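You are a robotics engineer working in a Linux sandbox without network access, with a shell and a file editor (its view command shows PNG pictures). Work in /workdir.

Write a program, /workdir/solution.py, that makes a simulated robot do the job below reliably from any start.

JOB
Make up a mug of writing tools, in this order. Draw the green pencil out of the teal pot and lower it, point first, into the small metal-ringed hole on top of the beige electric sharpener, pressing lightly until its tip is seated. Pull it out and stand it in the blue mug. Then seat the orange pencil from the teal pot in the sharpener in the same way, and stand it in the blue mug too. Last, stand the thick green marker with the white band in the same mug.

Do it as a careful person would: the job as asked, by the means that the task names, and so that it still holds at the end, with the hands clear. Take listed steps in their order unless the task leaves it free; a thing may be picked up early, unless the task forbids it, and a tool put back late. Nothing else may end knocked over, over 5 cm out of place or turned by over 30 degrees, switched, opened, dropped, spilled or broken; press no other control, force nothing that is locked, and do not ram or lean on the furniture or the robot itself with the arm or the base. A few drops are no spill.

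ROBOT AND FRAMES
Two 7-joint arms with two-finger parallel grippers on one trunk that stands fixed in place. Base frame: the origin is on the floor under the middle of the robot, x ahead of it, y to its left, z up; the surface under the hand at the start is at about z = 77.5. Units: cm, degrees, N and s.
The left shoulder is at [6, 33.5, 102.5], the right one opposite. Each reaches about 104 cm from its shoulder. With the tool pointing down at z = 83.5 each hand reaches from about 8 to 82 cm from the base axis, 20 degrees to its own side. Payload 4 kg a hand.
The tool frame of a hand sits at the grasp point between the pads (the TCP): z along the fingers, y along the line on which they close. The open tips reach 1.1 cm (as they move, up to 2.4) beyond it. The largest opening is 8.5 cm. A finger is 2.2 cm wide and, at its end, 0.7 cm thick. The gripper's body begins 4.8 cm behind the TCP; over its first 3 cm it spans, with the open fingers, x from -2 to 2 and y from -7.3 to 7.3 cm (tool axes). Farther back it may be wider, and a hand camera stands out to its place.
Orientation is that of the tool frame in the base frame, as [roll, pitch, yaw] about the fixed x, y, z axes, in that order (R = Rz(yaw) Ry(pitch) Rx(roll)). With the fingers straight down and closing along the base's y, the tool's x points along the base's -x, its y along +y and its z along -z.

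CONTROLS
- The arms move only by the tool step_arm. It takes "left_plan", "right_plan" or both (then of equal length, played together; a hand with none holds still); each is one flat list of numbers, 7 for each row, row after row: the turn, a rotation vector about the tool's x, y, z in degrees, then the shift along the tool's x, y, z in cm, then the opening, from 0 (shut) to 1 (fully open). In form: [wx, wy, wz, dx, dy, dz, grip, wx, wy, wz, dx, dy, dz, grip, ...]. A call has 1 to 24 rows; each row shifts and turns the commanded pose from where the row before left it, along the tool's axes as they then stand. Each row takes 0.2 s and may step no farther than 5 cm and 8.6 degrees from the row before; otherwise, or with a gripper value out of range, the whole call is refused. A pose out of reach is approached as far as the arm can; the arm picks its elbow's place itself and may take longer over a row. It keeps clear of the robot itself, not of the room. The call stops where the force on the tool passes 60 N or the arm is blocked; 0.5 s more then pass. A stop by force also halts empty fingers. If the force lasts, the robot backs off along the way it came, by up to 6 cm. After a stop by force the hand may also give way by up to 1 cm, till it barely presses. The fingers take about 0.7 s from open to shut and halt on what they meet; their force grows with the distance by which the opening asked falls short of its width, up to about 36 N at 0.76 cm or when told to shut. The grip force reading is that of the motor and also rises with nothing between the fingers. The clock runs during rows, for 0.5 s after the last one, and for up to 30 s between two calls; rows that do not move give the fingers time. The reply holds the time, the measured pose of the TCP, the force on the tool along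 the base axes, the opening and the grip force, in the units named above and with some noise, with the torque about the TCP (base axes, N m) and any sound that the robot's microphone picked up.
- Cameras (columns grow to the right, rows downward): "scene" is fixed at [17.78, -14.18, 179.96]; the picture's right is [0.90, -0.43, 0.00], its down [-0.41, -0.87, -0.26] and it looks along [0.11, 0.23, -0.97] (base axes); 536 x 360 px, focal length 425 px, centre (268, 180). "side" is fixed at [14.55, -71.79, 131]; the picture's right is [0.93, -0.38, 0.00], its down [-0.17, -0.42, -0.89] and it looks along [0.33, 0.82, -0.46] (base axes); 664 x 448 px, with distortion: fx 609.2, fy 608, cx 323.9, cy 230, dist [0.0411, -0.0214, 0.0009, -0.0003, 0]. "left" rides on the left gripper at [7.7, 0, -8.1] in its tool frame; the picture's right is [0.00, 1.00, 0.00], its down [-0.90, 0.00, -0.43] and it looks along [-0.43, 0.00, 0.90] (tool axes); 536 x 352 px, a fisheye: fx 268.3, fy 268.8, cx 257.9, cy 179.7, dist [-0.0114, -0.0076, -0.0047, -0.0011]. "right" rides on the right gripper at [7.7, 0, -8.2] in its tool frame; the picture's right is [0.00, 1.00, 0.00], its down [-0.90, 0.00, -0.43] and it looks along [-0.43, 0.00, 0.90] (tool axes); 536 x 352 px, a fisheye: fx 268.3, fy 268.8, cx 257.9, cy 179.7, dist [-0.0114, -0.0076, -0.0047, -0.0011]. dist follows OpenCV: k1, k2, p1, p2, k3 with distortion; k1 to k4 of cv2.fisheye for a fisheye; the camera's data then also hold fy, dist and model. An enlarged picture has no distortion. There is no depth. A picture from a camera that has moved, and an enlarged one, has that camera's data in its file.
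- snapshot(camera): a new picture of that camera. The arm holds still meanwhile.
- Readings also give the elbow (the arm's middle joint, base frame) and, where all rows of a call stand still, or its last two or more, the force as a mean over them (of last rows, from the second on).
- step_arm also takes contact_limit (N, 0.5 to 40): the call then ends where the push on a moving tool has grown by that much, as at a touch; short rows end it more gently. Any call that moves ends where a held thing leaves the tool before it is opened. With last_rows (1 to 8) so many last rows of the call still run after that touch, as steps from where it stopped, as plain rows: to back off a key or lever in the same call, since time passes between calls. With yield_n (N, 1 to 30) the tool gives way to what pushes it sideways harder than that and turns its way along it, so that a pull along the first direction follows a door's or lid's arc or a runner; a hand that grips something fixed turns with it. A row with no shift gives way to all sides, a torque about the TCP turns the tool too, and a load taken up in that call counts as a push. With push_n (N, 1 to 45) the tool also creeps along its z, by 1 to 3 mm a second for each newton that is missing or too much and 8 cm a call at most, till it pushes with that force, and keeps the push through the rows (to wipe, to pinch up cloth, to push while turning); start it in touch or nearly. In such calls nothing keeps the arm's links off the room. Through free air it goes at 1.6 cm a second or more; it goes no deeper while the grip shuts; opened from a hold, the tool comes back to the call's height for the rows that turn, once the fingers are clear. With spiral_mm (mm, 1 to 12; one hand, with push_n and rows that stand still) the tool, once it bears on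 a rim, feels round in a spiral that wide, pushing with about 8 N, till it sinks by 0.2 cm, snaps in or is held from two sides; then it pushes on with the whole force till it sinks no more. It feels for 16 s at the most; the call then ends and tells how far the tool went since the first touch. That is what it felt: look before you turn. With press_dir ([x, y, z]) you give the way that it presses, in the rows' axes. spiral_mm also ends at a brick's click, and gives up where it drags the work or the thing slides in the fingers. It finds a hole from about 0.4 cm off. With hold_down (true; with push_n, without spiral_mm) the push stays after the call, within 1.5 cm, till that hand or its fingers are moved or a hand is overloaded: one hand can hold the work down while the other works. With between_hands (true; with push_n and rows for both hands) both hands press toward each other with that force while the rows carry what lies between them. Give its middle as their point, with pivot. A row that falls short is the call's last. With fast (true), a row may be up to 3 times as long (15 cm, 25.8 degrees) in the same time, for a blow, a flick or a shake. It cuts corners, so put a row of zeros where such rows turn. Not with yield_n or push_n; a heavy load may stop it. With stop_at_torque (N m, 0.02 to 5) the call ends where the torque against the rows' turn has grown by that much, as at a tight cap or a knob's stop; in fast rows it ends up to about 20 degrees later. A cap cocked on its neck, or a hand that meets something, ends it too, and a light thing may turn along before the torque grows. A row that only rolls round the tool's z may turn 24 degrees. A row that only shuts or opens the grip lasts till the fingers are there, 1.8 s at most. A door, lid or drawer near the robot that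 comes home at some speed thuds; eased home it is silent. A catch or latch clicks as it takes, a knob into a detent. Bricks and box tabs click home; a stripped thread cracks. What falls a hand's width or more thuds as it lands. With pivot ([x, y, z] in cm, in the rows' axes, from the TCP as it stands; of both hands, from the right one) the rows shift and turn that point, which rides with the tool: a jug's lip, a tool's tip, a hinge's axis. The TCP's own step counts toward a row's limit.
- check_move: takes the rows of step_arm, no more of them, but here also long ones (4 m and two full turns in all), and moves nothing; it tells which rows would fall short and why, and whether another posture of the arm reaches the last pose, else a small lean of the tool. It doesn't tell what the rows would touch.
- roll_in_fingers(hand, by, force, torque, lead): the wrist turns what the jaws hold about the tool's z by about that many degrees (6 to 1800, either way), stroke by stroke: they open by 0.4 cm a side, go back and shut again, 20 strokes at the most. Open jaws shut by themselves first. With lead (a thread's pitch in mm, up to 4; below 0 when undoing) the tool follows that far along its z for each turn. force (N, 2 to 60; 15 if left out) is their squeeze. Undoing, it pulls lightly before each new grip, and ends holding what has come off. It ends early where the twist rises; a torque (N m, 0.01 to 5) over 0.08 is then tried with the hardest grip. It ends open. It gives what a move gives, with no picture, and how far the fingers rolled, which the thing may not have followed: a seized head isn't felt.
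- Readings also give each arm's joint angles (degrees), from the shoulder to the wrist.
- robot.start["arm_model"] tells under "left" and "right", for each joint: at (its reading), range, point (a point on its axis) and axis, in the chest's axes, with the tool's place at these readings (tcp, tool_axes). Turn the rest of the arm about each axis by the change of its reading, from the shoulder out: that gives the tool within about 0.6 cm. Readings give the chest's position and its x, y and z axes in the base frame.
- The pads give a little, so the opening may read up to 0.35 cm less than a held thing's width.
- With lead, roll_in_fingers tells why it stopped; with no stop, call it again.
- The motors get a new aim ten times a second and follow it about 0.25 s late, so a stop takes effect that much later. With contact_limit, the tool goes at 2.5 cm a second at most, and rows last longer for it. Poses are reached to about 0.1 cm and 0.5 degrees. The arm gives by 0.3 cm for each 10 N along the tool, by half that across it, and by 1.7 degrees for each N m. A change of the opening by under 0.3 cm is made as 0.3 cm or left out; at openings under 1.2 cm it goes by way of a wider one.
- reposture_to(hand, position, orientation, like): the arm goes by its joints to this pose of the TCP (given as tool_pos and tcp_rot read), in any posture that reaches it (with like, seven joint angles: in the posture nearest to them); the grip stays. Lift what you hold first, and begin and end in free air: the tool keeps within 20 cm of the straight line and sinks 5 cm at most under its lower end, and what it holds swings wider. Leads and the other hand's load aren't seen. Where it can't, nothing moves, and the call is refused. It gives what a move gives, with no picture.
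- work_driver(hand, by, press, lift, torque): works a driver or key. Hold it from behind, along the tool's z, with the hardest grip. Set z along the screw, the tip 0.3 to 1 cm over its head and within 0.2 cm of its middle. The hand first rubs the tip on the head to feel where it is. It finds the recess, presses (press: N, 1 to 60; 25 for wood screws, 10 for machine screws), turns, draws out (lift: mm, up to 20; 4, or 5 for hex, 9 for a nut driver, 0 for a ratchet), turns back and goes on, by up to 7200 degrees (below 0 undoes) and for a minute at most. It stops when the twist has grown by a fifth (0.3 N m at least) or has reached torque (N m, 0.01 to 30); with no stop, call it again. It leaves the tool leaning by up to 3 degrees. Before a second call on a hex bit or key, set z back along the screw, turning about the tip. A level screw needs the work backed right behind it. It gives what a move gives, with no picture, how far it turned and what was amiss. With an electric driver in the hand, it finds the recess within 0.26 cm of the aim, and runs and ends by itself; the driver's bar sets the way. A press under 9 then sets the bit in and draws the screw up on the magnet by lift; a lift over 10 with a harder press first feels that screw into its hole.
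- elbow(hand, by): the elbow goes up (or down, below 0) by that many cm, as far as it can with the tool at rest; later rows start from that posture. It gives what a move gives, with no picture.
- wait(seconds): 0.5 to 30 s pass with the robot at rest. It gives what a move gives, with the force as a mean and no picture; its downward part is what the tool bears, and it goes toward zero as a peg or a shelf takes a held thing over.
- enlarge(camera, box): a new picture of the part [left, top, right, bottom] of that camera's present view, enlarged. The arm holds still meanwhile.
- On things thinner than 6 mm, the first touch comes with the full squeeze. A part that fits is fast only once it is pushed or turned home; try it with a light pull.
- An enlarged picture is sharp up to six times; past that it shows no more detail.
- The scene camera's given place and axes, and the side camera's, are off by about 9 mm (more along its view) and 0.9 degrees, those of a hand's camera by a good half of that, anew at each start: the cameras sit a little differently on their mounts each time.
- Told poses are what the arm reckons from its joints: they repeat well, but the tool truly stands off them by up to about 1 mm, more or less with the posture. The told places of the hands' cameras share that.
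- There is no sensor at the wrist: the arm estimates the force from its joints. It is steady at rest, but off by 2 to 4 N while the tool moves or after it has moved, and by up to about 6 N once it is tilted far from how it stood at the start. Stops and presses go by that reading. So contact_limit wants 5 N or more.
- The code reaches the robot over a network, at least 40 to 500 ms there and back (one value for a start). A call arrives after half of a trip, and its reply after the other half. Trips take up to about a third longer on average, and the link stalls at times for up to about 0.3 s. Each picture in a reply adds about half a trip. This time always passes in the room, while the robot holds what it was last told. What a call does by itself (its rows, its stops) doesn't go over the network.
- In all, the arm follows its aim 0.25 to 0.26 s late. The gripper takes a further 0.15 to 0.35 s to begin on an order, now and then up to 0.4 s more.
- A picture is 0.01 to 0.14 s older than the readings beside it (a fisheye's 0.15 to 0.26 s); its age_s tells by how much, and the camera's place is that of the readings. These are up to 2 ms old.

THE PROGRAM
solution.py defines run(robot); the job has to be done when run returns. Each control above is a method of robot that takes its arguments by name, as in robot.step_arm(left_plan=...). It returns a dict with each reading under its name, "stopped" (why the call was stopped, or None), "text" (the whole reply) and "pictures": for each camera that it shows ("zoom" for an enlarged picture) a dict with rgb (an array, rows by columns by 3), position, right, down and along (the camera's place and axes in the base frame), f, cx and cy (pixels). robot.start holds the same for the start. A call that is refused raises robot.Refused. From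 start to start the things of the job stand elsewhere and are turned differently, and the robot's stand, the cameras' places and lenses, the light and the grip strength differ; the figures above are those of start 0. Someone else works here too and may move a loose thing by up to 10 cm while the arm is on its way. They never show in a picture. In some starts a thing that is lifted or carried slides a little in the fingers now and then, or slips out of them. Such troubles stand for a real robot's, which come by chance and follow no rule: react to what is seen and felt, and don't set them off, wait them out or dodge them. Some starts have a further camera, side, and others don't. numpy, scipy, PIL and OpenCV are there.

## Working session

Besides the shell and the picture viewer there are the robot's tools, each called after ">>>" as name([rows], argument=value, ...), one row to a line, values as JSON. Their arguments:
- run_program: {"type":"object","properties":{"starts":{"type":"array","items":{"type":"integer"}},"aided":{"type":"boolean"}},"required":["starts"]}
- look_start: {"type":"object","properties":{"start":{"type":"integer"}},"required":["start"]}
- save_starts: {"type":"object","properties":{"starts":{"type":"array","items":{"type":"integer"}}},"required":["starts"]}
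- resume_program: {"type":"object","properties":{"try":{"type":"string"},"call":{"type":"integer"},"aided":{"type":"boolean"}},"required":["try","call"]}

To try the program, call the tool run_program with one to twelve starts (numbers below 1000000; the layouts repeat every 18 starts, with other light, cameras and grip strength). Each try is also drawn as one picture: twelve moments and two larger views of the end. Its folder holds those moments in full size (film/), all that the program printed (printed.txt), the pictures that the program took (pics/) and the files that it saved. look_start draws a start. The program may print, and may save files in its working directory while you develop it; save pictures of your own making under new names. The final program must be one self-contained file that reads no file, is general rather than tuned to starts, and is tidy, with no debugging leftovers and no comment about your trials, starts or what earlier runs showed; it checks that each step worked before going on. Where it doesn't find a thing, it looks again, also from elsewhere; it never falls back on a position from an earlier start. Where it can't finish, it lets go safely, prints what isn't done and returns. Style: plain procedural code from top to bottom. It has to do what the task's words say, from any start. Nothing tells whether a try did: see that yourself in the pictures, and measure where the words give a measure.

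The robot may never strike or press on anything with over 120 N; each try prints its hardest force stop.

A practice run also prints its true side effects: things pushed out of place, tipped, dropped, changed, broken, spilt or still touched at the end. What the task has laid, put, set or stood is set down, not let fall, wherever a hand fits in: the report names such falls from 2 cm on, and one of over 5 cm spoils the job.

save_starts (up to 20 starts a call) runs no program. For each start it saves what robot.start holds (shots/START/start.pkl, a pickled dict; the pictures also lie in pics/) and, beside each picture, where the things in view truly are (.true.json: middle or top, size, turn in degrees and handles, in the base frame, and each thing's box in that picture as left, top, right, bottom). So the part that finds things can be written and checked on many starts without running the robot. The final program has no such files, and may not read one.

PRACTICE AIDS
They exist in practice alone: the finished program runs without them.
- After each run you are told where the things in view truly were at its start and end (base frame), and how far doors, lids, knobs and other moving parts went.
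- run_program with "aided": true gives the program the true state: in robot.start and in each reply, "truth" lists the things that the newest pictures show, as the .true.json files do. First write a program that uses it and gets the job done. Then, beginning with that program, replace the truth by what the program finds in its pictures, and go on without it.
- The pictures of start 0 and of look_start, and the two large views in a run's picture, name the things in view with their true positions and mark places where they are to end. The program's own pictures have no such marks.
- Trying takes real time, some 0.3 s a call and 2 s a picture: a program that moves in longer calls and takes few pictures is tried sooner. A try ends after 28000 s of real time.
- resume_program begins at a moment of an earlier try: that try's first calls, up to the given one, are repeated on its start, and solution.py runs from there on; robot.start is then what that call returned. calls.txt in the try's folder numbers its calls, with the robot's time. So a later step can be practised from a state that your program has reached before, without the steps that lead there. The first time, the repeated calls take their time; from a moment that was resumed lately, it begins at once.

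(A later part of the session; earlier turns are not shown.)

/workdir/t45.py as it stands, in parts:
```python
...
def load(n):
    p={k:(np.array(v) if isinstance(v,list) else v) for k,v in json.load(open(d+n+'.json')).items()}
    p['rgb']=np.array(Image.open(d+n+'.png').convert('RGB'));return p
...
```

>>> run_program(starts=[31000,31001,31002,31003,31004,31005,31006,31007,31008])

```text
start 31000: the program ran to its end; ended at 649 s after 430 calls; force stops 0; side effects: none; picture: runs/023_start31000/film.png
truly, at the start (base frame, cm): pencil middle [38.7, -7.0, 86.7], turned -36.0 degrees; pencil sharpener hole top [70.0, -3.0, 82.5], turned -90.0 degrees; mug blue top [36.9, 7.7, 78.2], turned -167.0 degrees; pencil middle [38.7, -3.0, 86.7], turned 36.0 degrees; marker middle [34.0, -15.5, 78.2], turned 180.0 degrees; time card middle [50.5, -22.5, 77.5], turned -87.0 degrees; pencil middle [35.0, -8.2, 86.7], turned -108.0 degrees; pencil middle [46.8, -43.0, 77.8], turned 2.0 degrees; pencil middle [50.2, -43.0, 77.8], turned 178.0 degrees; pen middle [53.2, -43.0, 77.9], turned 0.0 degrees; adding machine clear key middle [63.4, -37.4, 80.2], slid to -0.0 (shut 0.0, open 0.3); adding machine zero key middle [63.4, -40.5, 80.2], slid to -0.0 (shut 0.0, open 0.3); adding machine one key middle [66.4, -37.4, 80.9], slid to -0.0 (shut 0.0, open 0.3); pencil middle [32.6, -5.0, 86.7], turned 180.0 degrees; pencil middle [35.0, -1.8, 86.7], turned 108.0 degrees; adding machine two key middle [66.4, -40.5, 80.9], slid to -0.0 (shut 0.0, open 0.3)
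truly, at the end (base frame, cm): pencil middle [36.0, 10.6, 86.9], turned 111.0 degrees; pencil sharpener hole top [70.0, -3.0, 82.5], turned -90.0 degrees; mug blue top [36.9, 7.7, 78.2], turned -167.0 degrees; pencil middle [33.9, 6.7, 86.9], turned 67.0 degrees; marker middle [39.2, 7.9, 84.7], turned 98.0 degrees; pencil middle [46.8, -43.0, 77.8], turned 2.0 degrees; pencil middle [50.2, -43.0, 77.8], turned 178.0 degrees; pen middle [53.2, -43.0, 77.9], turned 0.0 degrees; parcel middle [32.0, -58.0, 81.0], turned -95.0 degrees; out tray middle [34.0, 74.0, 79.0], turned 0.0 degrees; thick envelope middle [53.0, 69.0, 77.8], turned -94.0 degrees; adding machine zero key middle [63.4, -40.5, 80.2], slid to -0.0 (shut 0.0, open 0.3); adding machine clear key middle [63.4, -37.4, 80.2], slid to -0.0 (shut 0.0, open 0.3); adding machine three key middle [66.4, -43.6, 80.9], slid to -0.0 (shut 0.0, open 0.3); adding machine total key middle [66.4, -46.7, 80.9], slid to -0.0 (shut 0.0, open 0.3); adding machine two key middle [66.4, -40.5, 80.9], slid to -0.0 (shut 0.0, open 0.3)
truly, parts that move: adding machine clear key slides from 0 (shut) to 3 (open) mm: -0 at the start, -0 to -0 on the way, -0 at the end; adding machine zero key slides from 0 (shut) to 3 (open) mm: -0 at the start, -0 to -0 on the way, -0 at the end; adding machine one key slides from 0 (shut) to 3 (open) mm: -0 at the start, -0 to -0 on the way, -0 at the end; adding machine two key slides from 0 (shut) to 3 (open) mm: -0 at the start, -0 to -0 on the way, -0 at the end; adding machine four key slides from 0 (shut) to 3 (open) mm: -0 at the start, -0 to -0 on the way, -0 at the end; adding machine three key slides from 0 (shut) to 3 (open) mm: -0 at the start, -0 to -0 on the way, -0 at the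 end; adding machine total key slides from 0 (shut) to 3 (open) mm: -0 at the start, -0 to -0 on the way, -0 at the end; adding machine five key slides from 0 (shut) to 3 (open) mm: -0 at the start, -0 to -0 on the way, -0 at the end
green pencil: stopped in row 11 (right hand): the held thing left the tool; the commanded pose is now the measured one
Both pencils were seated in the sharpener, and all three things stand in the mug.

start 31001: the program ran to its end; ended at 446 s after 320 calls; force stops 0; side effects: none; picture: runs/023_start31001/film.png
truly, at the start (base frame, cm): pencil middle [38.7, -2.0, 86.7], turned -36.0 degrees; pencil sharpener hole top [70.0, 2.0, 82.5], turned -90.0 degrees; mug blue top [30.6, 11.7, 78.2], turned 78.0 degrees; pencil middle [38.7, 2.0, 86.7], turned 36.0 degrees; marker middle [34.0, -10.5, 78.2], turned 180.0 degrees; pencil middle [35.0, -3.2, 86.7], turned -108.0 degrees; pencil middle [35.0, 3.2, 86.7], turned 108.0 degrees; pencil middle [32.6, 0.0, 86.7], turned 180.0 degrees; mug middle [31.0, 13.4, 82.2], turned 78.0 degrees; teal pencil pot middle [36.0, 0.0, 82.5], turned 180.0 degrees; index card middle [50.5, 11.5, 77.5], turned -90.0 degrees; time card middle [50.5, -17.5, 77.5], turned -87.0 degrees; store receipt middle [50.5, 25.5, 77.5], turned -88.0 degrees; gift certificate middle [50.5, -3.0, 77.5], turned -92.0 degrees; seal embosser lever middle [69.1, 17.0, 83.8], turned to -0.0 degrees (shut 0.0, open 11.0); hole punch lever middle [68.4, 32.0, 83.3], turned to -0.0 degrees (shut 0.0, open 11.0)
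truly, at the end (base frame, cm): pencil middle [28.7, 10.8, 85.5], turned 112.0 degrees; pencil sharpener hole top [70.0, 2.0, 82.5], turned -90.0 degrees; mug blue top [30.6, 11.7, 78.2], turned 78.0 degrees; pencil middle [31.0, 8.6, 86.9], turned -77.0 degrees; marker middle [29.7, 14.0, 84.7], turned 135.0 degrees; parcel middle [32.0, -53.0, 81.0], turned -95.0 degrees; pencil middle [46.8, -38.0, 77.8], turned 2.0 degrees; pencil middle [50.2, -38.0, 77.8], turned 178.0 degrees; pen middle [53.2, -38.0, 77.9], turned 0.0 degrees; thick envelope middle [53.0, 74.0, 77.8], turned -94.0 degrees; out tray middle [34.0, 79.0, 79.0], turned 0.0 degrees; fuel receipt middle [51.0, 54.0, 77.5], turned -86.0 degrees; adding machine total key middle [66.4, -41.7, 80.9], slid to -0.0 (shut 0.0, open 0.3); adding machine zero key middle [63.4, -35.5, 80.2], slid to -0.0 (shut 0.0, open 0.3); adding machine three key middle [66.4, -38.6, 80.9], slid to -0.0 (shut 0.0, open 0.3); adding machine two key middle [66.4, -35.5, 80.9], slid to -0.0 (shut 0.0, open 0.3)
truly, parts that move: seal embosser lever turns from 0 (shut) to 11 (open) degrees: -0 at the start, -0 to -0 on the way, -0 at the end; hole punch lever turns from 0 (shut) to 11 (open) degrees: -0 at the start, -0 to -0 on the way, -0 at the end; adding machine clear key slides from 0 (shut) to 3 (open) mm: -0 at the start, -0 to -0 on the way, -0 at the end; adding machine one key slides from 0 (shut) to 3 (open) mm: -0 at the start, -0 to -0 on the way, -0 at the end; adding machine zero key slides from 0 (shut) to 3 (open) mm: -0 at the start, -0 to -0 on the way, -0 at the end; adding machine four key slides from 0 (shut) to 3 (open) mm: -0 at the start, -0 to -0 on the way, -0 at the end; adding machine seven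 key slides from 0 (shut) to 3 (open) mm: -0 at the start, -0 to -0 on the way, -0 at the end; adding machine five key slides from 0 (shut) to 3 (open) mm: -0 at the start, -0 to -0 on the way, -0 at the end
Both pencils were seated in the sharpener, and all three things stand in the mug.

start 31002: the program ran to its end; ended at 562 s after 437 calls; force stops 0; side effects: none; picture: runs/023_start31002/film.png
truly, at the start (base frame, cm): pencil middle [38.7, -7.0, 86.7], turned -36.0 degrees; pencil sharpener hole top [70.0, -3.0, 82.5], turned -90.0 degrees; mug blue top [37.2, 38.5, 78.2], turned -37.0 degrees; pencil middle [38.7, -3.0, 86.7], turned 36.0 degrees; marker middle [34.0, -15.5, 78.2], turned 180.0 degrees; pencil middle [35.0, -8.2, 86.7], turned -108.0 degrees; pencil middle [32.6, -5.0, 86.7], turned 180.0 degrees; pencil middle [35.0, -1.8, 86.7], turned 108.0 degrees; teal pencil pot middle [36.0, -5.0, 82.5], turned 180.0 degrees; time card middle [50.5, -22.5, 77.5], turned -87.0 degrees; gift certificate middle [50.5, -8.0, 77.5], turned -92.0 degrees; pencil middle [46.8, -43.0, 77.8], turned 2.0 degrees; index card middle [50.5, 6.5, 77.5], turned -90.0 degrees; pencil middle [50.2, -43.0, 77.8], turned 178.0 degrees; adding machine clear key middle [63.4, -37.4, 80.2], slid to -0.0 (shut 0.0, open 0.3); store receipt middle [50.5, 20.5, 77.5], turned -88.0 degrees
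truly, at the end (base frame, cm): pencil middle [34.1, 39.2, 86.9], turned 5.0 degrees; pencil sharpener hole top [70.0, -3.0, 82.5], turned -90.0 degrees; mug blue top [37.2, 38.5, 78.2], turned -37.0 degrees; pencil middle [35.6, 35.8, 86.9], turned -113.0 degrees; marker middle [39.5, 38.0, 84.7], turned 79.0 degrees; pencil middle [46.8, -43.0, 77.8], turned 2.0 degrees; pencil middle [50.2, -43.0, 77.8], turned 178.0 degrees; pen middle [53.2, -43.0, 77.9], turned 0.0 degrees; parcel middle [32.0, -58.0, 81.0], turned -95.0 degrees; out tray middle [34.0, 74.0, 79.0], turned 0.0 degrees; thick envelope middle [53.0, 69.0, 77.8], turned -94.0 degrees; adding machine zero key middle [63.4, -40.5, 80.2], slid to -0.0 (shut 0.0, open 0.3); adding machine clear key middle [63.4, -37.4, 80.2], slid to -0.0 (shut 0.0, open 0.3); adding machine three key middle [66.4, -43.6, 80.9], slid to -0.0 (shut 0.0, open 0.3); adding machine total key middle [66.4, -46.7, 80.9], slid to -0.0 (shut 0.0, open 0.3); adding machine two key middle [66.4, -40.5, 80.9], slid to -0.0 (shut 0.0, open 0.3)
truly, parts that move: adding machine clear key slides from 0 (shut) to 3 (open) mm: -0 at the start, -0 to -0 on the way, -0 at the end; seal embosser lever turns from 0 (shut) to 11 (open) degrees: -0 at the start, -0 to -0 on the way, -0 at the end; adding machine four key slides from 0 (shut) to 3 (open) mm: -0 at the start, -0 to -0 on the way, -0 at the end; adding machine one key slides from 0 (shut) to 3 (open) mm: -0 at the start, -0 to -0 on the way, -0 at the end; adding machine seven key slides from 0 (shut) to 3 (open) mm: -0 at the start, -0 to -0 on the way, -0 at the end; hole punch lever turns from 0 (shut) to 11 (open) degrees: -0 at the start, -0 to -0 on the way, -0 at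 the end; stapler lever turns from 0 (shut) to 11 (open) degrees: -0 at the start, -0 to -0 on the way, -0 at the end; adding machine zero key slides from 0 (shut) to 3 (open) mm: -0 at the start, -0 to -0 on the way, -0 at the end
orange pencil: stopped in row 13 (right hand): the held thing left the tool; the commanded pose is now the measured one
Both pencils were seated in the sharpener, and all three things stand in the mug.

start 31003: the program ran to its end; ended at 471 s after 328 calls; force stops 0; side effects: none; picture: runs/023_start31003/film.png
truly, at the start (base frame, cm): pencil middle [38.7, -12.0, 86.7], turned -36.0 degrees; mug blue top [31.1, 19.5, 78.2], turned -132.0 degrees; pencil middle [38.7, -8.0, 86.7], turned 36.0 degrees; marker middle [34.0, -20.5, 78.2], turned 180.0 degrees; pencil middle [35.0, -13.2, 86.7], turned -108.0 degrees; pencil middle [35.0, -6.8, 86.7], turned 108.0 degrees; pencil middle [32.6, -10.0, 86.7], turned 180.0 degrees; index card middle [50.5, 1.5, 77.5], turned -90.0 degrees; store receipt middle [50.5, 15.5, 77.5], turned -88.0 degrees; mug middle [29.9, 18.2, 82.2], turned -132.0 degrees; teal pencil pot middle [36.0, -10.0, 82.5], turned 180.0 degrees; seal embosser lever middle [69.1, 7.0, 83.8], turned to -0.0 degrees (shut 0.0, open 11.0); time card middle [50.5, -27.5, 77.5], turned -87.0 degrees; hole punch lever middle [68.3, 22.0, 83.3], turned to -0.0 degrees (shut 0.0, open 11.0); gift certificate middle [50.5, -13.0, 77.5], turned -92.0 degrees; pencil sharpener middle [70.0, -8.0, 82.5], turned -90.0 degrees
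truly, at the end (base frame, cm): pencil middle [27.9, 19.8, 86.9], turned 62.0 degrees; mug blue top [31.1, 19.5, 78.2], turned -132.0 degrees; pencil middle [30.0, 16.6, 86.9], turned 65.0 degrees; marker middle [33.2, 20.5, 84.7], turned 110.0 degrees; pencil middle [46.8, -48.0, 77.8], turned 2.0 degrees; pencil middle [50.2, -48.0, 77.8], turned 178.0 degrees; out tray middle [34.0, 69.0, 79.0], turned 0.0 degrees; pen middle [53.2, -48.0, 77.9], turned 0.0 degrees; thick envelope middle [53.0, 64.0, 77.8], turned -94.0 degrees; adding machine zero key middle [63.4, -45.4, 80.2], slid to -0.0 (shut 0.0, open 0.3); adding machine clear key middle [63.4, -42.3, 80.2], slid to -0.0 (shut 0.0, open 0.3); adding machine two key middle [66.4, -45.5, 80.9], slid to -0.0 (shut 0.0, open 0.3); adding machine one key middle [66.4, -42.4, 80.9], slid to -0.0 (shut 0.0, open 0.3); adding machine three key middle [66.4, -48.6, 80.9], slid to -0.0 (shut 0.0, open 0.3); parcel middle [32.0, -63.0, 81.0], turned -95.0 degrees; adding machine total key middle [66.4, -51.7, 80.9], slid to -0.0 (shut 0.0, open 0.3)
truly, parts that move: seal embosser lever turns from 0 (shut) to 11 (open) degrees: -0 at the start, -0 to -0 on the way, -0 at the end; hole punch lever turns from 0 (shut) to 11 (open) degrees: -0 at the start, -0 to -0 on the way, -0 at the end; adding machine clear key slides from 0 (shut) to 3 (open) mm: -0 at the start, -0 to -0 on the way, -0 at the end; adding machine seven key slides from 0 (shut) to 3 (open) mm: -0 at the start, -0 to -0 on the way, -0 at the end; adding machine four key slides from 0 (shut) to 3 (open) mm: -0 at the start, -0 to -0 on the way, -0 at the end; adding machine one key slides from 0 (shut) to 3 (open) mm: -0 at the start, -0 to -0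 on the way, -0 at the end; adding machine zero key slides from 0 (shut) to 3 (open) mm: -0 at the start, -0 to -0 on the way, -0 at the end; adding machine two key slides from 0 (shut) to 3 (open) mm: -0 at the start, -0 to -0 on the way, -0 at the end
Both pencils were seated in the sharpener, and all three things stand in the mug.

start 31004: the program ran to its end; ended at 386 s after 310 calls; force stops 0; side effects: none; picture: runs/023_start31004/film.png
truly, at the start (base frame, cm): pencil middle [38.7, -7.0, 86.7], turned -36.0 degrees; pencil sharpener hole top [70.0, -3.0, 82.5], turned -90.0 degrees; mug blue top [30.8, 26.5, 78.2], turned 154.0 degrees; pencil middle [38.7, -3.0, 86.7], turned 36.0 degrees; marker middle [34.0, -15.5, 78.2], turned 180.0 degrees; pencil middle [35.0, -1.8, 86.7], turned 108.0 degrees; pencil middle [32.6, -5.0, 86.7], turned 180.0 degrees; store receipt middle [50.5, 20.5, 77.5], turned -88.0 degrees; index card middle [50.5, 6.5, 77.5], turned -90.0 degrees; mug middle [29.2, 27.3, 82.2], turned 154.0 degrees; pencil middle [35.0, -8.2, 86.7], turned -108.0 degrees; teal pencil pot middle [36.0, -5.0, 82.5], turned 180.0 degrees; seal embosser lever middle [69.1, 12.0, 83.8], turned to -0.0 degrees (shut 0.0, open 11.0); expense card middle [50.5, 35.0, 77.5], turned -93.0 degrees; hole punch lever middle [68.4, 27.0, 83.3], turned to -0.0 degrees (shut 0.0, open 11.0); gift certificate middle [50.5, -8.0, 77.5], turned -92.0 degrees
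truly, at the end (base frame, cm): pencil middle [27.7, 26.5, 86.9], turned 65.0 degrees; pencil sharpener hole top [70.0, -3.0, 82.5], turned -90.0 degrees; mug blue top [30.8, 26.5, 78.2], turned 154.0 degrees; pencil middle [30.0, 23.4, 86.9], turned 43.0 degrees; marker middle [33.1, 26.0, 84.7], turned 132.0 degrees; pencil middle [46.8, -43.0, 77.8], turned 2.0 degrees; pencil middle [50.2, -43.0, 77.8], turned 178.0 degrees; pen middle [53.2, -43.0, 77.9], turned 0.0 degrees; out tray middle [34.0, 74.0, 79.0], turned 0.0 degrees; parcel middle [32.0, -58.0, 81.0], turned -95.0 degrees; thick envelope middle [53.0, 69.0, 77.8], turned -94.0 degrees; adding machine zero key middle [63.4, -40.5, 80.2], slid to -0.0 (shut 0.0, open 0.3); adding machine clear key middle [63.4, -37.4, 80.2], slid to -0.0 (shut 0.0, open 0.3); adding machine three key middle [66.4, -43.6, 80.9], slid to -0.0 (shut 0.0, open 0.3); adding machine total key middle [66.4, -46.7, 80.9], slid to -0.0 (shut 0.0, open 0.3); adding machine two key middle [66.4, -40.5, 80.9], slid to -0.0 (shut 0.0, open 0.3)
truly, parts that move: seal embosser lever turns from 0 (shut) to 11 (open) degrees: -0 at the start, -0 to -0 on the way, -0 at the end; hole punch lever turns from 0 (shut) to 11 (open) degrees: -0 at the start, -0 to -0 on the way, -0 at the end; adding machine clear key slides from 0 (shut) to 3 (open) mm: -0 at the start, -0 to -0 on the way, -0 at the end; adding machine four key slides from 0 (shut) to 3 (open) mm: -0 at the start, -0 to -0 on the way, -0 at the end; adding machine one key slides from 0 (shut) to 3 (open) mm: -0 at the start, -0 to -0 on the way, -0 at the end; adding machine seven key slides from 0 (shut) to 3 (open) mm: -0 at the start, -0 to -0 on the way, -0 at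 the end; adding machine zero key slides from 0 (shut) to 3 (open) mm: -0 at the start, -0 to -0 on the way, -0 at the end; adding machine three key slides from 0 (shut) to 3 (open) mm: -0 at the start, -0 to -0 on the way, -0 at the end
Both pencils were seated in the sharpener, and all three things stand in the mug.

start 31005: the program ran to its end; ended at 458 s after 334 calls; force stops 0; side effects: none; picture: runs/023_start31005/film.png
truly, at the start (base frame, cm): pencil middle [38.7, -7.0, 86.7], turned -36.0 degrees; pencil sharpener hole top [70.0, -3.0, 82.5], turned -90.0 degrees; mug blue top [23.9, 6.0, 78.2], turned -13.0 degrees; pencil middle [38.7, -3.0, 86.7], turned 36.0 degrees; marker middle [34.0, -15.5, 78.2], turned 180.0 degrees; pencil middle [35.0, -8.2, 86.7], turned -108.0 degrees; pencil middle [32.6, -5.0, 86.7], turned 180.0 degrees; pencil middle [35.0, -1.8, 86.7], turned 108.0 degrees; teal pencil pot middle [36.0, -5.0, 82.5], turned 180.0 degrees; time card middle [50.5, -22.5, 77.5], turned -87.0 degrees; gift certificate middle [50.5, -8.0, 77.5], turned -92.0 degrees; index card middle [50.5, 6.5, 77.5], turned -90.0 degrees; store receipt middle [50.5, 20.5, 77.5], turned -88.0 degrees; mug middle [25.6, 5.6, 82.2], turned -13.0 degrees; seal embosser lever middle [69.1, 12.0, 83.8], turned to -0.0 degrees (shut 0.0, open 11.0); pencil middle [46.8, -43.0, 77.8], turned 2.0 degrees
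truly, at the end (base frame, cm): pencil middle [22.3, 3.3, 86.9], turned 34.0 degrees; pencil sharpener hole top [70.0, -3.0, 82.5], turned -90.0 degrees; mug blue top [23.9, 6.0, 78.2], turned -13.0 degrees; pencil middle [25.5, 3.3, 86.9], turned 106.0 degrees; marker middle [22.9, 8.2, 84.7], turned 149.0 degrees; pencil middle [46.8, -43.0, 77.8], turned 2.0 degrees; pencil middle [50.2, -43.0, 77.8], turned 178.0 degrees; pen middle [53.2, -43.0, 77.9], turned 0.0 degrees; out tray middle [34.0, 74.0, 79.0], turned 0.0 degrees; parcel middle [32.0, -58.0, 81.0], turned -95.0 degrees; thick envelope middle [53.0, 69.0, 77.8], turned -94.0 degrees; adding machine zero key middle [63.4, -40.5, 80.2], slid to -0.0 (shut 0.0, open 0.3); adding machine clear key middle [63.4, -37.4, 80.2], slid to -0.0 (shut 0.0, open 0.3); adding machine three key middle [66.4, -43.6, 80.9], slid to -0.0 (shut 0.0, open 0.3); adding machine total key middle [66.4, -46.7, 80.9], slid to -0.0 (shut 0.0, open 0.3); adding machine two key middle [66.4, -40.5, 80.9], slid to -0.0 (shut 0.0, open 0.3)
truly, parts that move: seal embosser lever turns from 0 (shut) to 11 (open) degrees: -0 at the start, -0 to -0 on the way, -0 at the end; adding machine clear key slides from 0 (shut) to 3 (open) mm: -0 at the start, -0 to -0 on the way, -0 at the end; adding machine four key slides from 0 (shut) to 3 (open) mm: -0 at the start, -0 to -0 on the way, -0 at the end; adding machine one key slides from 0 (shut) to 3 (open) mm: -0 at the start, -0 to -0 on the way, -0 at the end; adding machine seven key slides from 0 (shut) to 3 (open) mm: -0 at the start, -0 to -0 on the way, -0 at the end; hole punch lever turns from 0 (shut) to 11 (open) degrees: -0 at the start, -0 to -0 on the way, -0 at the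 end; adding machine zero key slides from 0 (shut) to 3 (open) mm: -0 at the start, -0 to -0 on the way, -0 at the end; adding machine three key slides from 0 (shut) to 3 (open) mm: -0 at the start, -0 to -0 on the way, -0 at the end
Both pencils were seated in the sharpener, and all three things stand in the mug.

start 31006: the program ran to its end; ended at 452 s after 348 calls; force stops 0; side effects: none; picture: runs/023_start31006/film.png
truly, at the start (base frame, cm): pencil middle [38.7, -7.0, 86.7], turned -36.0 degrees; pencil sharpener hole top [70.0, -3.0, 82.5], turned -90.0 degrees; mug blue top [31.8, 38.8, 78.2], turned 54.0 degrees; pencil middle [38.7, -3.0, 86.7], turned 36.0 degrees; marker middle [34.0, -15.5, 78.2], turned 180.0 degrees; time card middle [50.5, -22.5, 77.5], turned -87.0 degrees; pencil middle [35.0, -8.2, 86.7], turned -108.0 degrees; pencil middle [35.0, -1.8, 86.7], turned 108.0 degrees; pencil middle [32.6, -5.0, 86.7], turned 180.0 degrees; adding machine clear key middle [63.4, -37.4, 80.2], slid to -0.0 (shut 0.0, open 0.3); gift certificate middle [50.5, -8.0, 77.5], turned -92.0 degrees; adding machine one key middle [66.4, -37.4, 80.9], slid to -0.0 (shut 0.0, open 0.3); pencil middle [46.8, -43.0, 77.8], turned 2.0 degrees; pencil middle [50.2, -43.0, 77.8], turned 178.0 degrees; adding machine zero key middle [63.4, -40.5, 80.2], slid to -0.0 (shut 0.0, open 0.3); teal pencil pot middle [36.0, -5.0, 82.5], turned 180.0 degrees
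truly, at the end (base frame, cm): pencil middle [28.7, 38.8, 86.9], turned 38.0 degrees; pencil sharpener hole top [70.0, -3.0, 82.5], turned -90.0 degrees; mug blue top [31.8, 38.8, 78.2], turned 54.0 degrees; pencil middle [31.3, 35.7, 86.9], turned 55.0 degrees; marker middle [34.2, 38.8, 84.7], turned 89.0 degrees; pencil middle [46.8, -43.0, 77.8], turned 2.0 degrees; pencil middle [50.2, -43.0, 77.8], turned 178.0 degrees; pen middle [53.2, -43.0, 77.9], turned 0.0 degrees; parcel middle [32.0, -58.0, 81.0], turned -95.0 degrees; out tray middle [34.0, 74.0, 79.0], turned 0.0 degrees; thick envelope middle [53.0, 69.0, 77.8], turned -94.0 degrees; adding machine zero key middle [63.4, -40.5, 80.2], slid to -0.0 (shut 0.0, open 0.3); adding machine clear key middle [63.4, -37.4, 80.2], slid to -0.0 (shut 0.0, open 0.3); adding machine three key middle [66.4, -43.6, 80.9], slid to -0.0 (shut 0.0, open 0.3); adding machine total key middle [66.4, -46.7, 80.9], slid to -0.0 (shut 0.0, open 0.3); adding machine two key middle [66.4, -40.5, 80.9], slid to -0.0 (shut 0.0, open 0.3)
truly, parts that move: adding machine clear key slides from 0 (shut) to 3 (open) mm: -0 at the start, -0 to -0 on the way, -0 at the end; adding machine one key slides from 0 (shut) to 3 (open) mm: -0 at the start, -0 to -0 on the way, -0 at the end; adding machine zero key slides from 0 (shut) to 3 (open) mm: -0 at the start, -0 to -0 on the way, -0 at the end; adding machine two key slides from 0 (shut) to 3 (open) mm: -0 at the start, -0 to -0 on the way, -0 at the end; seal embosser lever turns from 0 (shut) to 11 (open) degrees: -0 at the start, -0 to -0 on the way, -0 at the end; adding machine four key slides from 0 (shut) to 3 (open) mm: -0 at the start, -0 to -0 on the way, -0 at the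 end; adding machine seven key slides from 0 (shut) to 3 (open) mm: -0 at the start, -0 to -0 on the way, -0 at the end; hole punch lever turns from 0 (shut) to 11 (open) degrees: -0 at the start, -0 to -0 on the way, -0 at the end
Both pencils were seated in the sharpener, and all three things stand in the mug.

start 31007: the program ran to its end; ended at 521 s after 315 calls; force stops 0; side effects: none; picture: runs/023_start31007/film.png
truly, at the start (base frame, cm): pencil middle [43.7, -7.0, 86.7], turned -36.0 degrees; pencil sharpener hole top [75.0, -3.0, 82.5], turned -90.0 degrees; mug blue top [34.6, 19.7, 78.2], turned -1.0 degrees; pencil middle [43.7, -3.0, 86.7], turned 36.0 degrees; marker middle [39.0, -15.5, 78.2], turned 180.0 degrees; mug middle [36.4, 19.7, 82.2], turned -1.0 degrees; store receipt middle [55.5, 20.5, 77.5], turned -88.0 degrees; expense card middle [55.5, 35.0, 77.5], turned -93.0 degrees; pencil middle [40.0, -1.8, 86.7], turned 108.0 degrees; index card middle [55.5, 6.5, 77.5], turned -90.0 degrees; hole punch lever middle [73.3, 27.0, 83.3], turned to -0.0 degrees (shut 0.0, open 11.0); pencil middle [40.0, -8.2, 86.7], turned -108.0 degrees; seal embosser lever middle [74.1, 12.0, 83.8], turned to -0.0 degrees (shut 0.0, open 11.0); pencil middle [37.6, -5.0, 86.7], turned 180.0 degrees; teal pencil pot middle [41.0, -5.0, 82.5], turned 180.0 degrees; hole punch middle [73.3, 27.0, 81.2], turned -90.0 degrees
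truly, at the end (base frame, cm): pencil middle [31.5, 20.2, 86.9], turned 56.0 degrees; pencil sharpener hole top [75.0, -3.0, 82.5], turned -90.0 degrees; mug blue top [34.6, 19.7, 78.2], turned -1.0 degrees; pencil middle [33.5, 16.8, 86.9], turned 63.0 degrees; marker middle [36.8, 20.6, 84.7], turned 109.0 degrees; parcel middle [37.0, -58.0, 81.0], turned -95.0 degrees; pencil middle [51.8, -43.0, 77.8], turned 2.0 degrees; out tray middle [39.0, 74.0, 79.0], turned 0.0 degrees; pencil middle [55.2, -43.0, 77.8], turned 178.0 degrees; pen middle [58.2, -43.0, 77.9], turned 0.0 degrees; thick envelope middle [58.0, 69.0, 77.8], turned -94.0 degrees; adding machine zero key middle [68.4, -40.4, 80.2], slid to -0.0 (shut 0.0, open 0.3)
truly, parts that move: hole punch lever turns from 0 (shut) to 11 (open) degrees: -0 at the start, -0 to -0 on the way, -0 at the end; seal embosser lever turns from 0 (shut) to 11 (open) degrees: -0 at the start, -0 to -0 on the way, -0 at the end; adding machine clear key slides from 0 (shut) to 3 (open) mm: -0 at the start, -0 to -0 on the way, -0 at the end; adding machine four key slides from 0 (shut) to 3 (open) mm: -0 at the start, -0 to -0 on the way, -0 at the end; adding machine seven key slides from 0 (shut) to 3 (open) mm: -0 at the start, -0 to -0 on the way, -0 at the end; adding machine zero key slides from 0 (shut) to 3 (open) mm: -0 at the start, -0 to -0 on the way, -0 at the end
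Both pencils were seated in the sharpener, and all three things stand in the mug.

start 31008: the program ran to its end; ended at 399 s after 314 calls; force stops 0; side effects: none; picture: runs/023_start31008/film.png
truly, at the start (base frame, cm): pencil middle [38.7, -7.0, 86.7], turned -36.0 degrees; pencil sharpener hole top [70.0, -3.0, 82.5], turned -90.0 degrees; mug blue top [26.2, 23.0, 78.2], turned -99.0 degrees; pencil middle [38.7, -3.0, 86.7], turned 36.0 degrees; marker middle [34.0, -15.5, 78.2], turned 180.0 degrees; pencil middle [35.0, -8.2, 86.7], turned -108.0 degrees; pencil middle [35.0, -1.8, 86.7], turned 108.0 degrees; pencil middle [32.6, -5.0, 86.7], turned 180.0 degrees; store receipt middle [50.5, 20.5, 77.5], turned -88.0 degrees; teal pencil pot middle [36.0, -5.0, 82.5], turned 180.0 degrees; mug middle [25.9, 21.2, 82.2], turned -99.0 degrees; index card middle [50.5, 6.5, 77.5], turned -90.0 degrees; time card middle [50.5, -22.5, 77.5], turned -87.0 degrees; seal embosser lever middle [69.1, 12.0, 83.8], turned to -0.0 degrees (shut 0.0, open 11.0); gift certificate middle [50.5, -8.0, 77.5], turned -92.0 degrees; hole punch lever middle [68.4, 27.0, 83.3], turned to -0.0 degrees (shut 0.0, open 11.0)
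truly, at the end (base frame, cm): pencil middle [23.1, 22.9, 86.7], turned 74.0 degrees; pencil sharpener hole top [70.0, -3.0, 82.5], turned -90.0 degrees; mug blue top [26.2, 23.0, 78.2], turned -99.0 degrees; pencil middle [25.4, 19.9, 86.9], turned 46.0 degrees; marker middle [28.4, 23.8, 84.7], turned 115.0 degrees; pencil middle [46.8, -43.0, 77.8], turned 2.0 degrees; pencil middle [50.2, -43.0, 77.8], turned 178.0 degrees; pen middle [53.2, -43.0, 77.9], turned 0.0 degrees; parcel middle [32.0, -58.0, 81.0], turned -95.0 degrees; out tray middle [34.0, 74.0, 79.0], turned 0.0 degrees; thick envelope middle [53.0, 69.0, 77.8], turned -94.0 degrees; adding machine zero key middle [63.4, -40.5, 80.2], slid to -0.0 (shut 0.0, open 0.3); adding machine clear key middle [63.4, -37.4, 80.2], slid to -0.0 (shut 0.0, open 0.3); adding machine three key middle [66.4, -43.6, 80.9], slid to -0.0 (shut 0.0, open 0.3); adding machine total key middle [66.4, -46.7, 80.9], slid to -0.0 (shut 0.0, open 0.3); adding machine two key middle [66.4, -40.5, 80.9], slid to -0.0 (shut 0.0, open 0.3)
truly, parts that move: seal embosser lever turns from 0 (shut) to 11 (open) degrees: -0 at the start, -0 to -0 on the way, -0 at the end; hole punch lever turns from 0 (shut) to 11 (open) degrees: -0 at the start, -0 to -0 on the way, -0 at the end; adding machine clear key slides from 0 (shut) to 3 (open) mm: -0 at the start, -0 to -0 on the way, -0 at the end; adding machine four key slides from 0 (shut) to 3 (open) mm: -0 at the start, -0 to -0 on the way, -0 at the end; adding machine one key slides from 0 (shut) to 3 (open) mm: -0 at the start, -0 to -0 on the way, -0 at the end; adding machine seven key slides from 0 (shut) to 3 (open) mm: -0 at the start, -0 to -0 on the way, -0 at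 the end; adding machine zero key slides from 0 (shut) to 3 (open) mm: -0 at the start, -0 to -0 on the way, -0 at the end; adding machine three key slides from 0 (shut) to 3 (open) mm: -0 at the start, -0 to -0 on the way, -0 at the end
Both pencils were seated in the sharpener, and all three things stand in the mug.
```

```bash
cd /workdir && md5sum solution.py final_023.py && ls runs/023_start31001/pics | grep zoom.png | tr '\n' ' ' && python3 -c "
from PIL import Image,ImageDraw
import glob,json
fs=sorted(glob.glob('runs/023_start31001/pics/*_zoom.png'))
sel=[]
for f in fs[14:]:
    j=json.load(open(f[:-3]+'json'))
    import numpy as np
    p=np.array(j['position']);d=np.array(j['along'])+np.array(j['right'])*(268-j['cx'])/j['f']+np.array(j['down'])*(268-j['cy'])/j['f'];d/=np.linalg.norm(d)
    if np.linalg.norm(np.cross(np.array([30.6,11.7,90])-p,d))<7: sel.append(f)
print(len(sel))
S=230;C=7
o=Image.new('RGB',(S*C,S*((len(sel)+C-1)//C)))
for i,f in enumerate(sel):
    im=Image.open(f).resize((S,S));ImageDraw.Draw(im).text((3,3),f.split('/')[-1][:3],fill=(255,255,0));o.paste(im,(S*(i%C),S*(i//C)))
o.save('v/a.png')
"
```

```text
ac3b3c86095a920025672204102b7660  solution.py
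ac3b3c86095a920025672204102b7660  final_023.py
012_zoom.png 016_zoom.png 021_zoom.png 025_zoom.png 030_zoom.png 035_zoom.png 039_zoom.png 044_zoom.png 049_zoom.png 054_zoom.png 058_zoom.png 063_zoom.png 067_zoom.png 073_zoom.png 080_zoom.png 095_zoom.png 097_zoom.png 101_zoom.png 103_zoom.png 110_zoom.png 112_zoom.png 119_zoom.png 121_zoom.png 142_zoom.png 144_zoom.png 152_zoom.png 156_zoom.png 162_zoom.png 170_zoom.png 174_zoom.png 179_zoom.png 183_zoom.png 188_zoom.png 194_zoom.png 200_zoom.png 211_zoom.png 213_zoom.png 216_zoom.png 218_zoom.png 221_zoom.png 224_zoom.png 245_zoom.png 247_zoom.png 256_zoom.png 259_zoom.png 265_zoom.png 275_zoom.png 279_zoom.png 283_zoom.png 287_zoom.png 292_zoom.png 296_zoom.png 300_zoom.png 304_zoom.png 311_zoom.png 316_zoom.png 323_zoom.png 326_zoom.png 331_zoom.png 339_zoom.png 343_zoom.png 347_zoom.png 351_zoom.png 356_zoom.png 360_zoom.png 20
```

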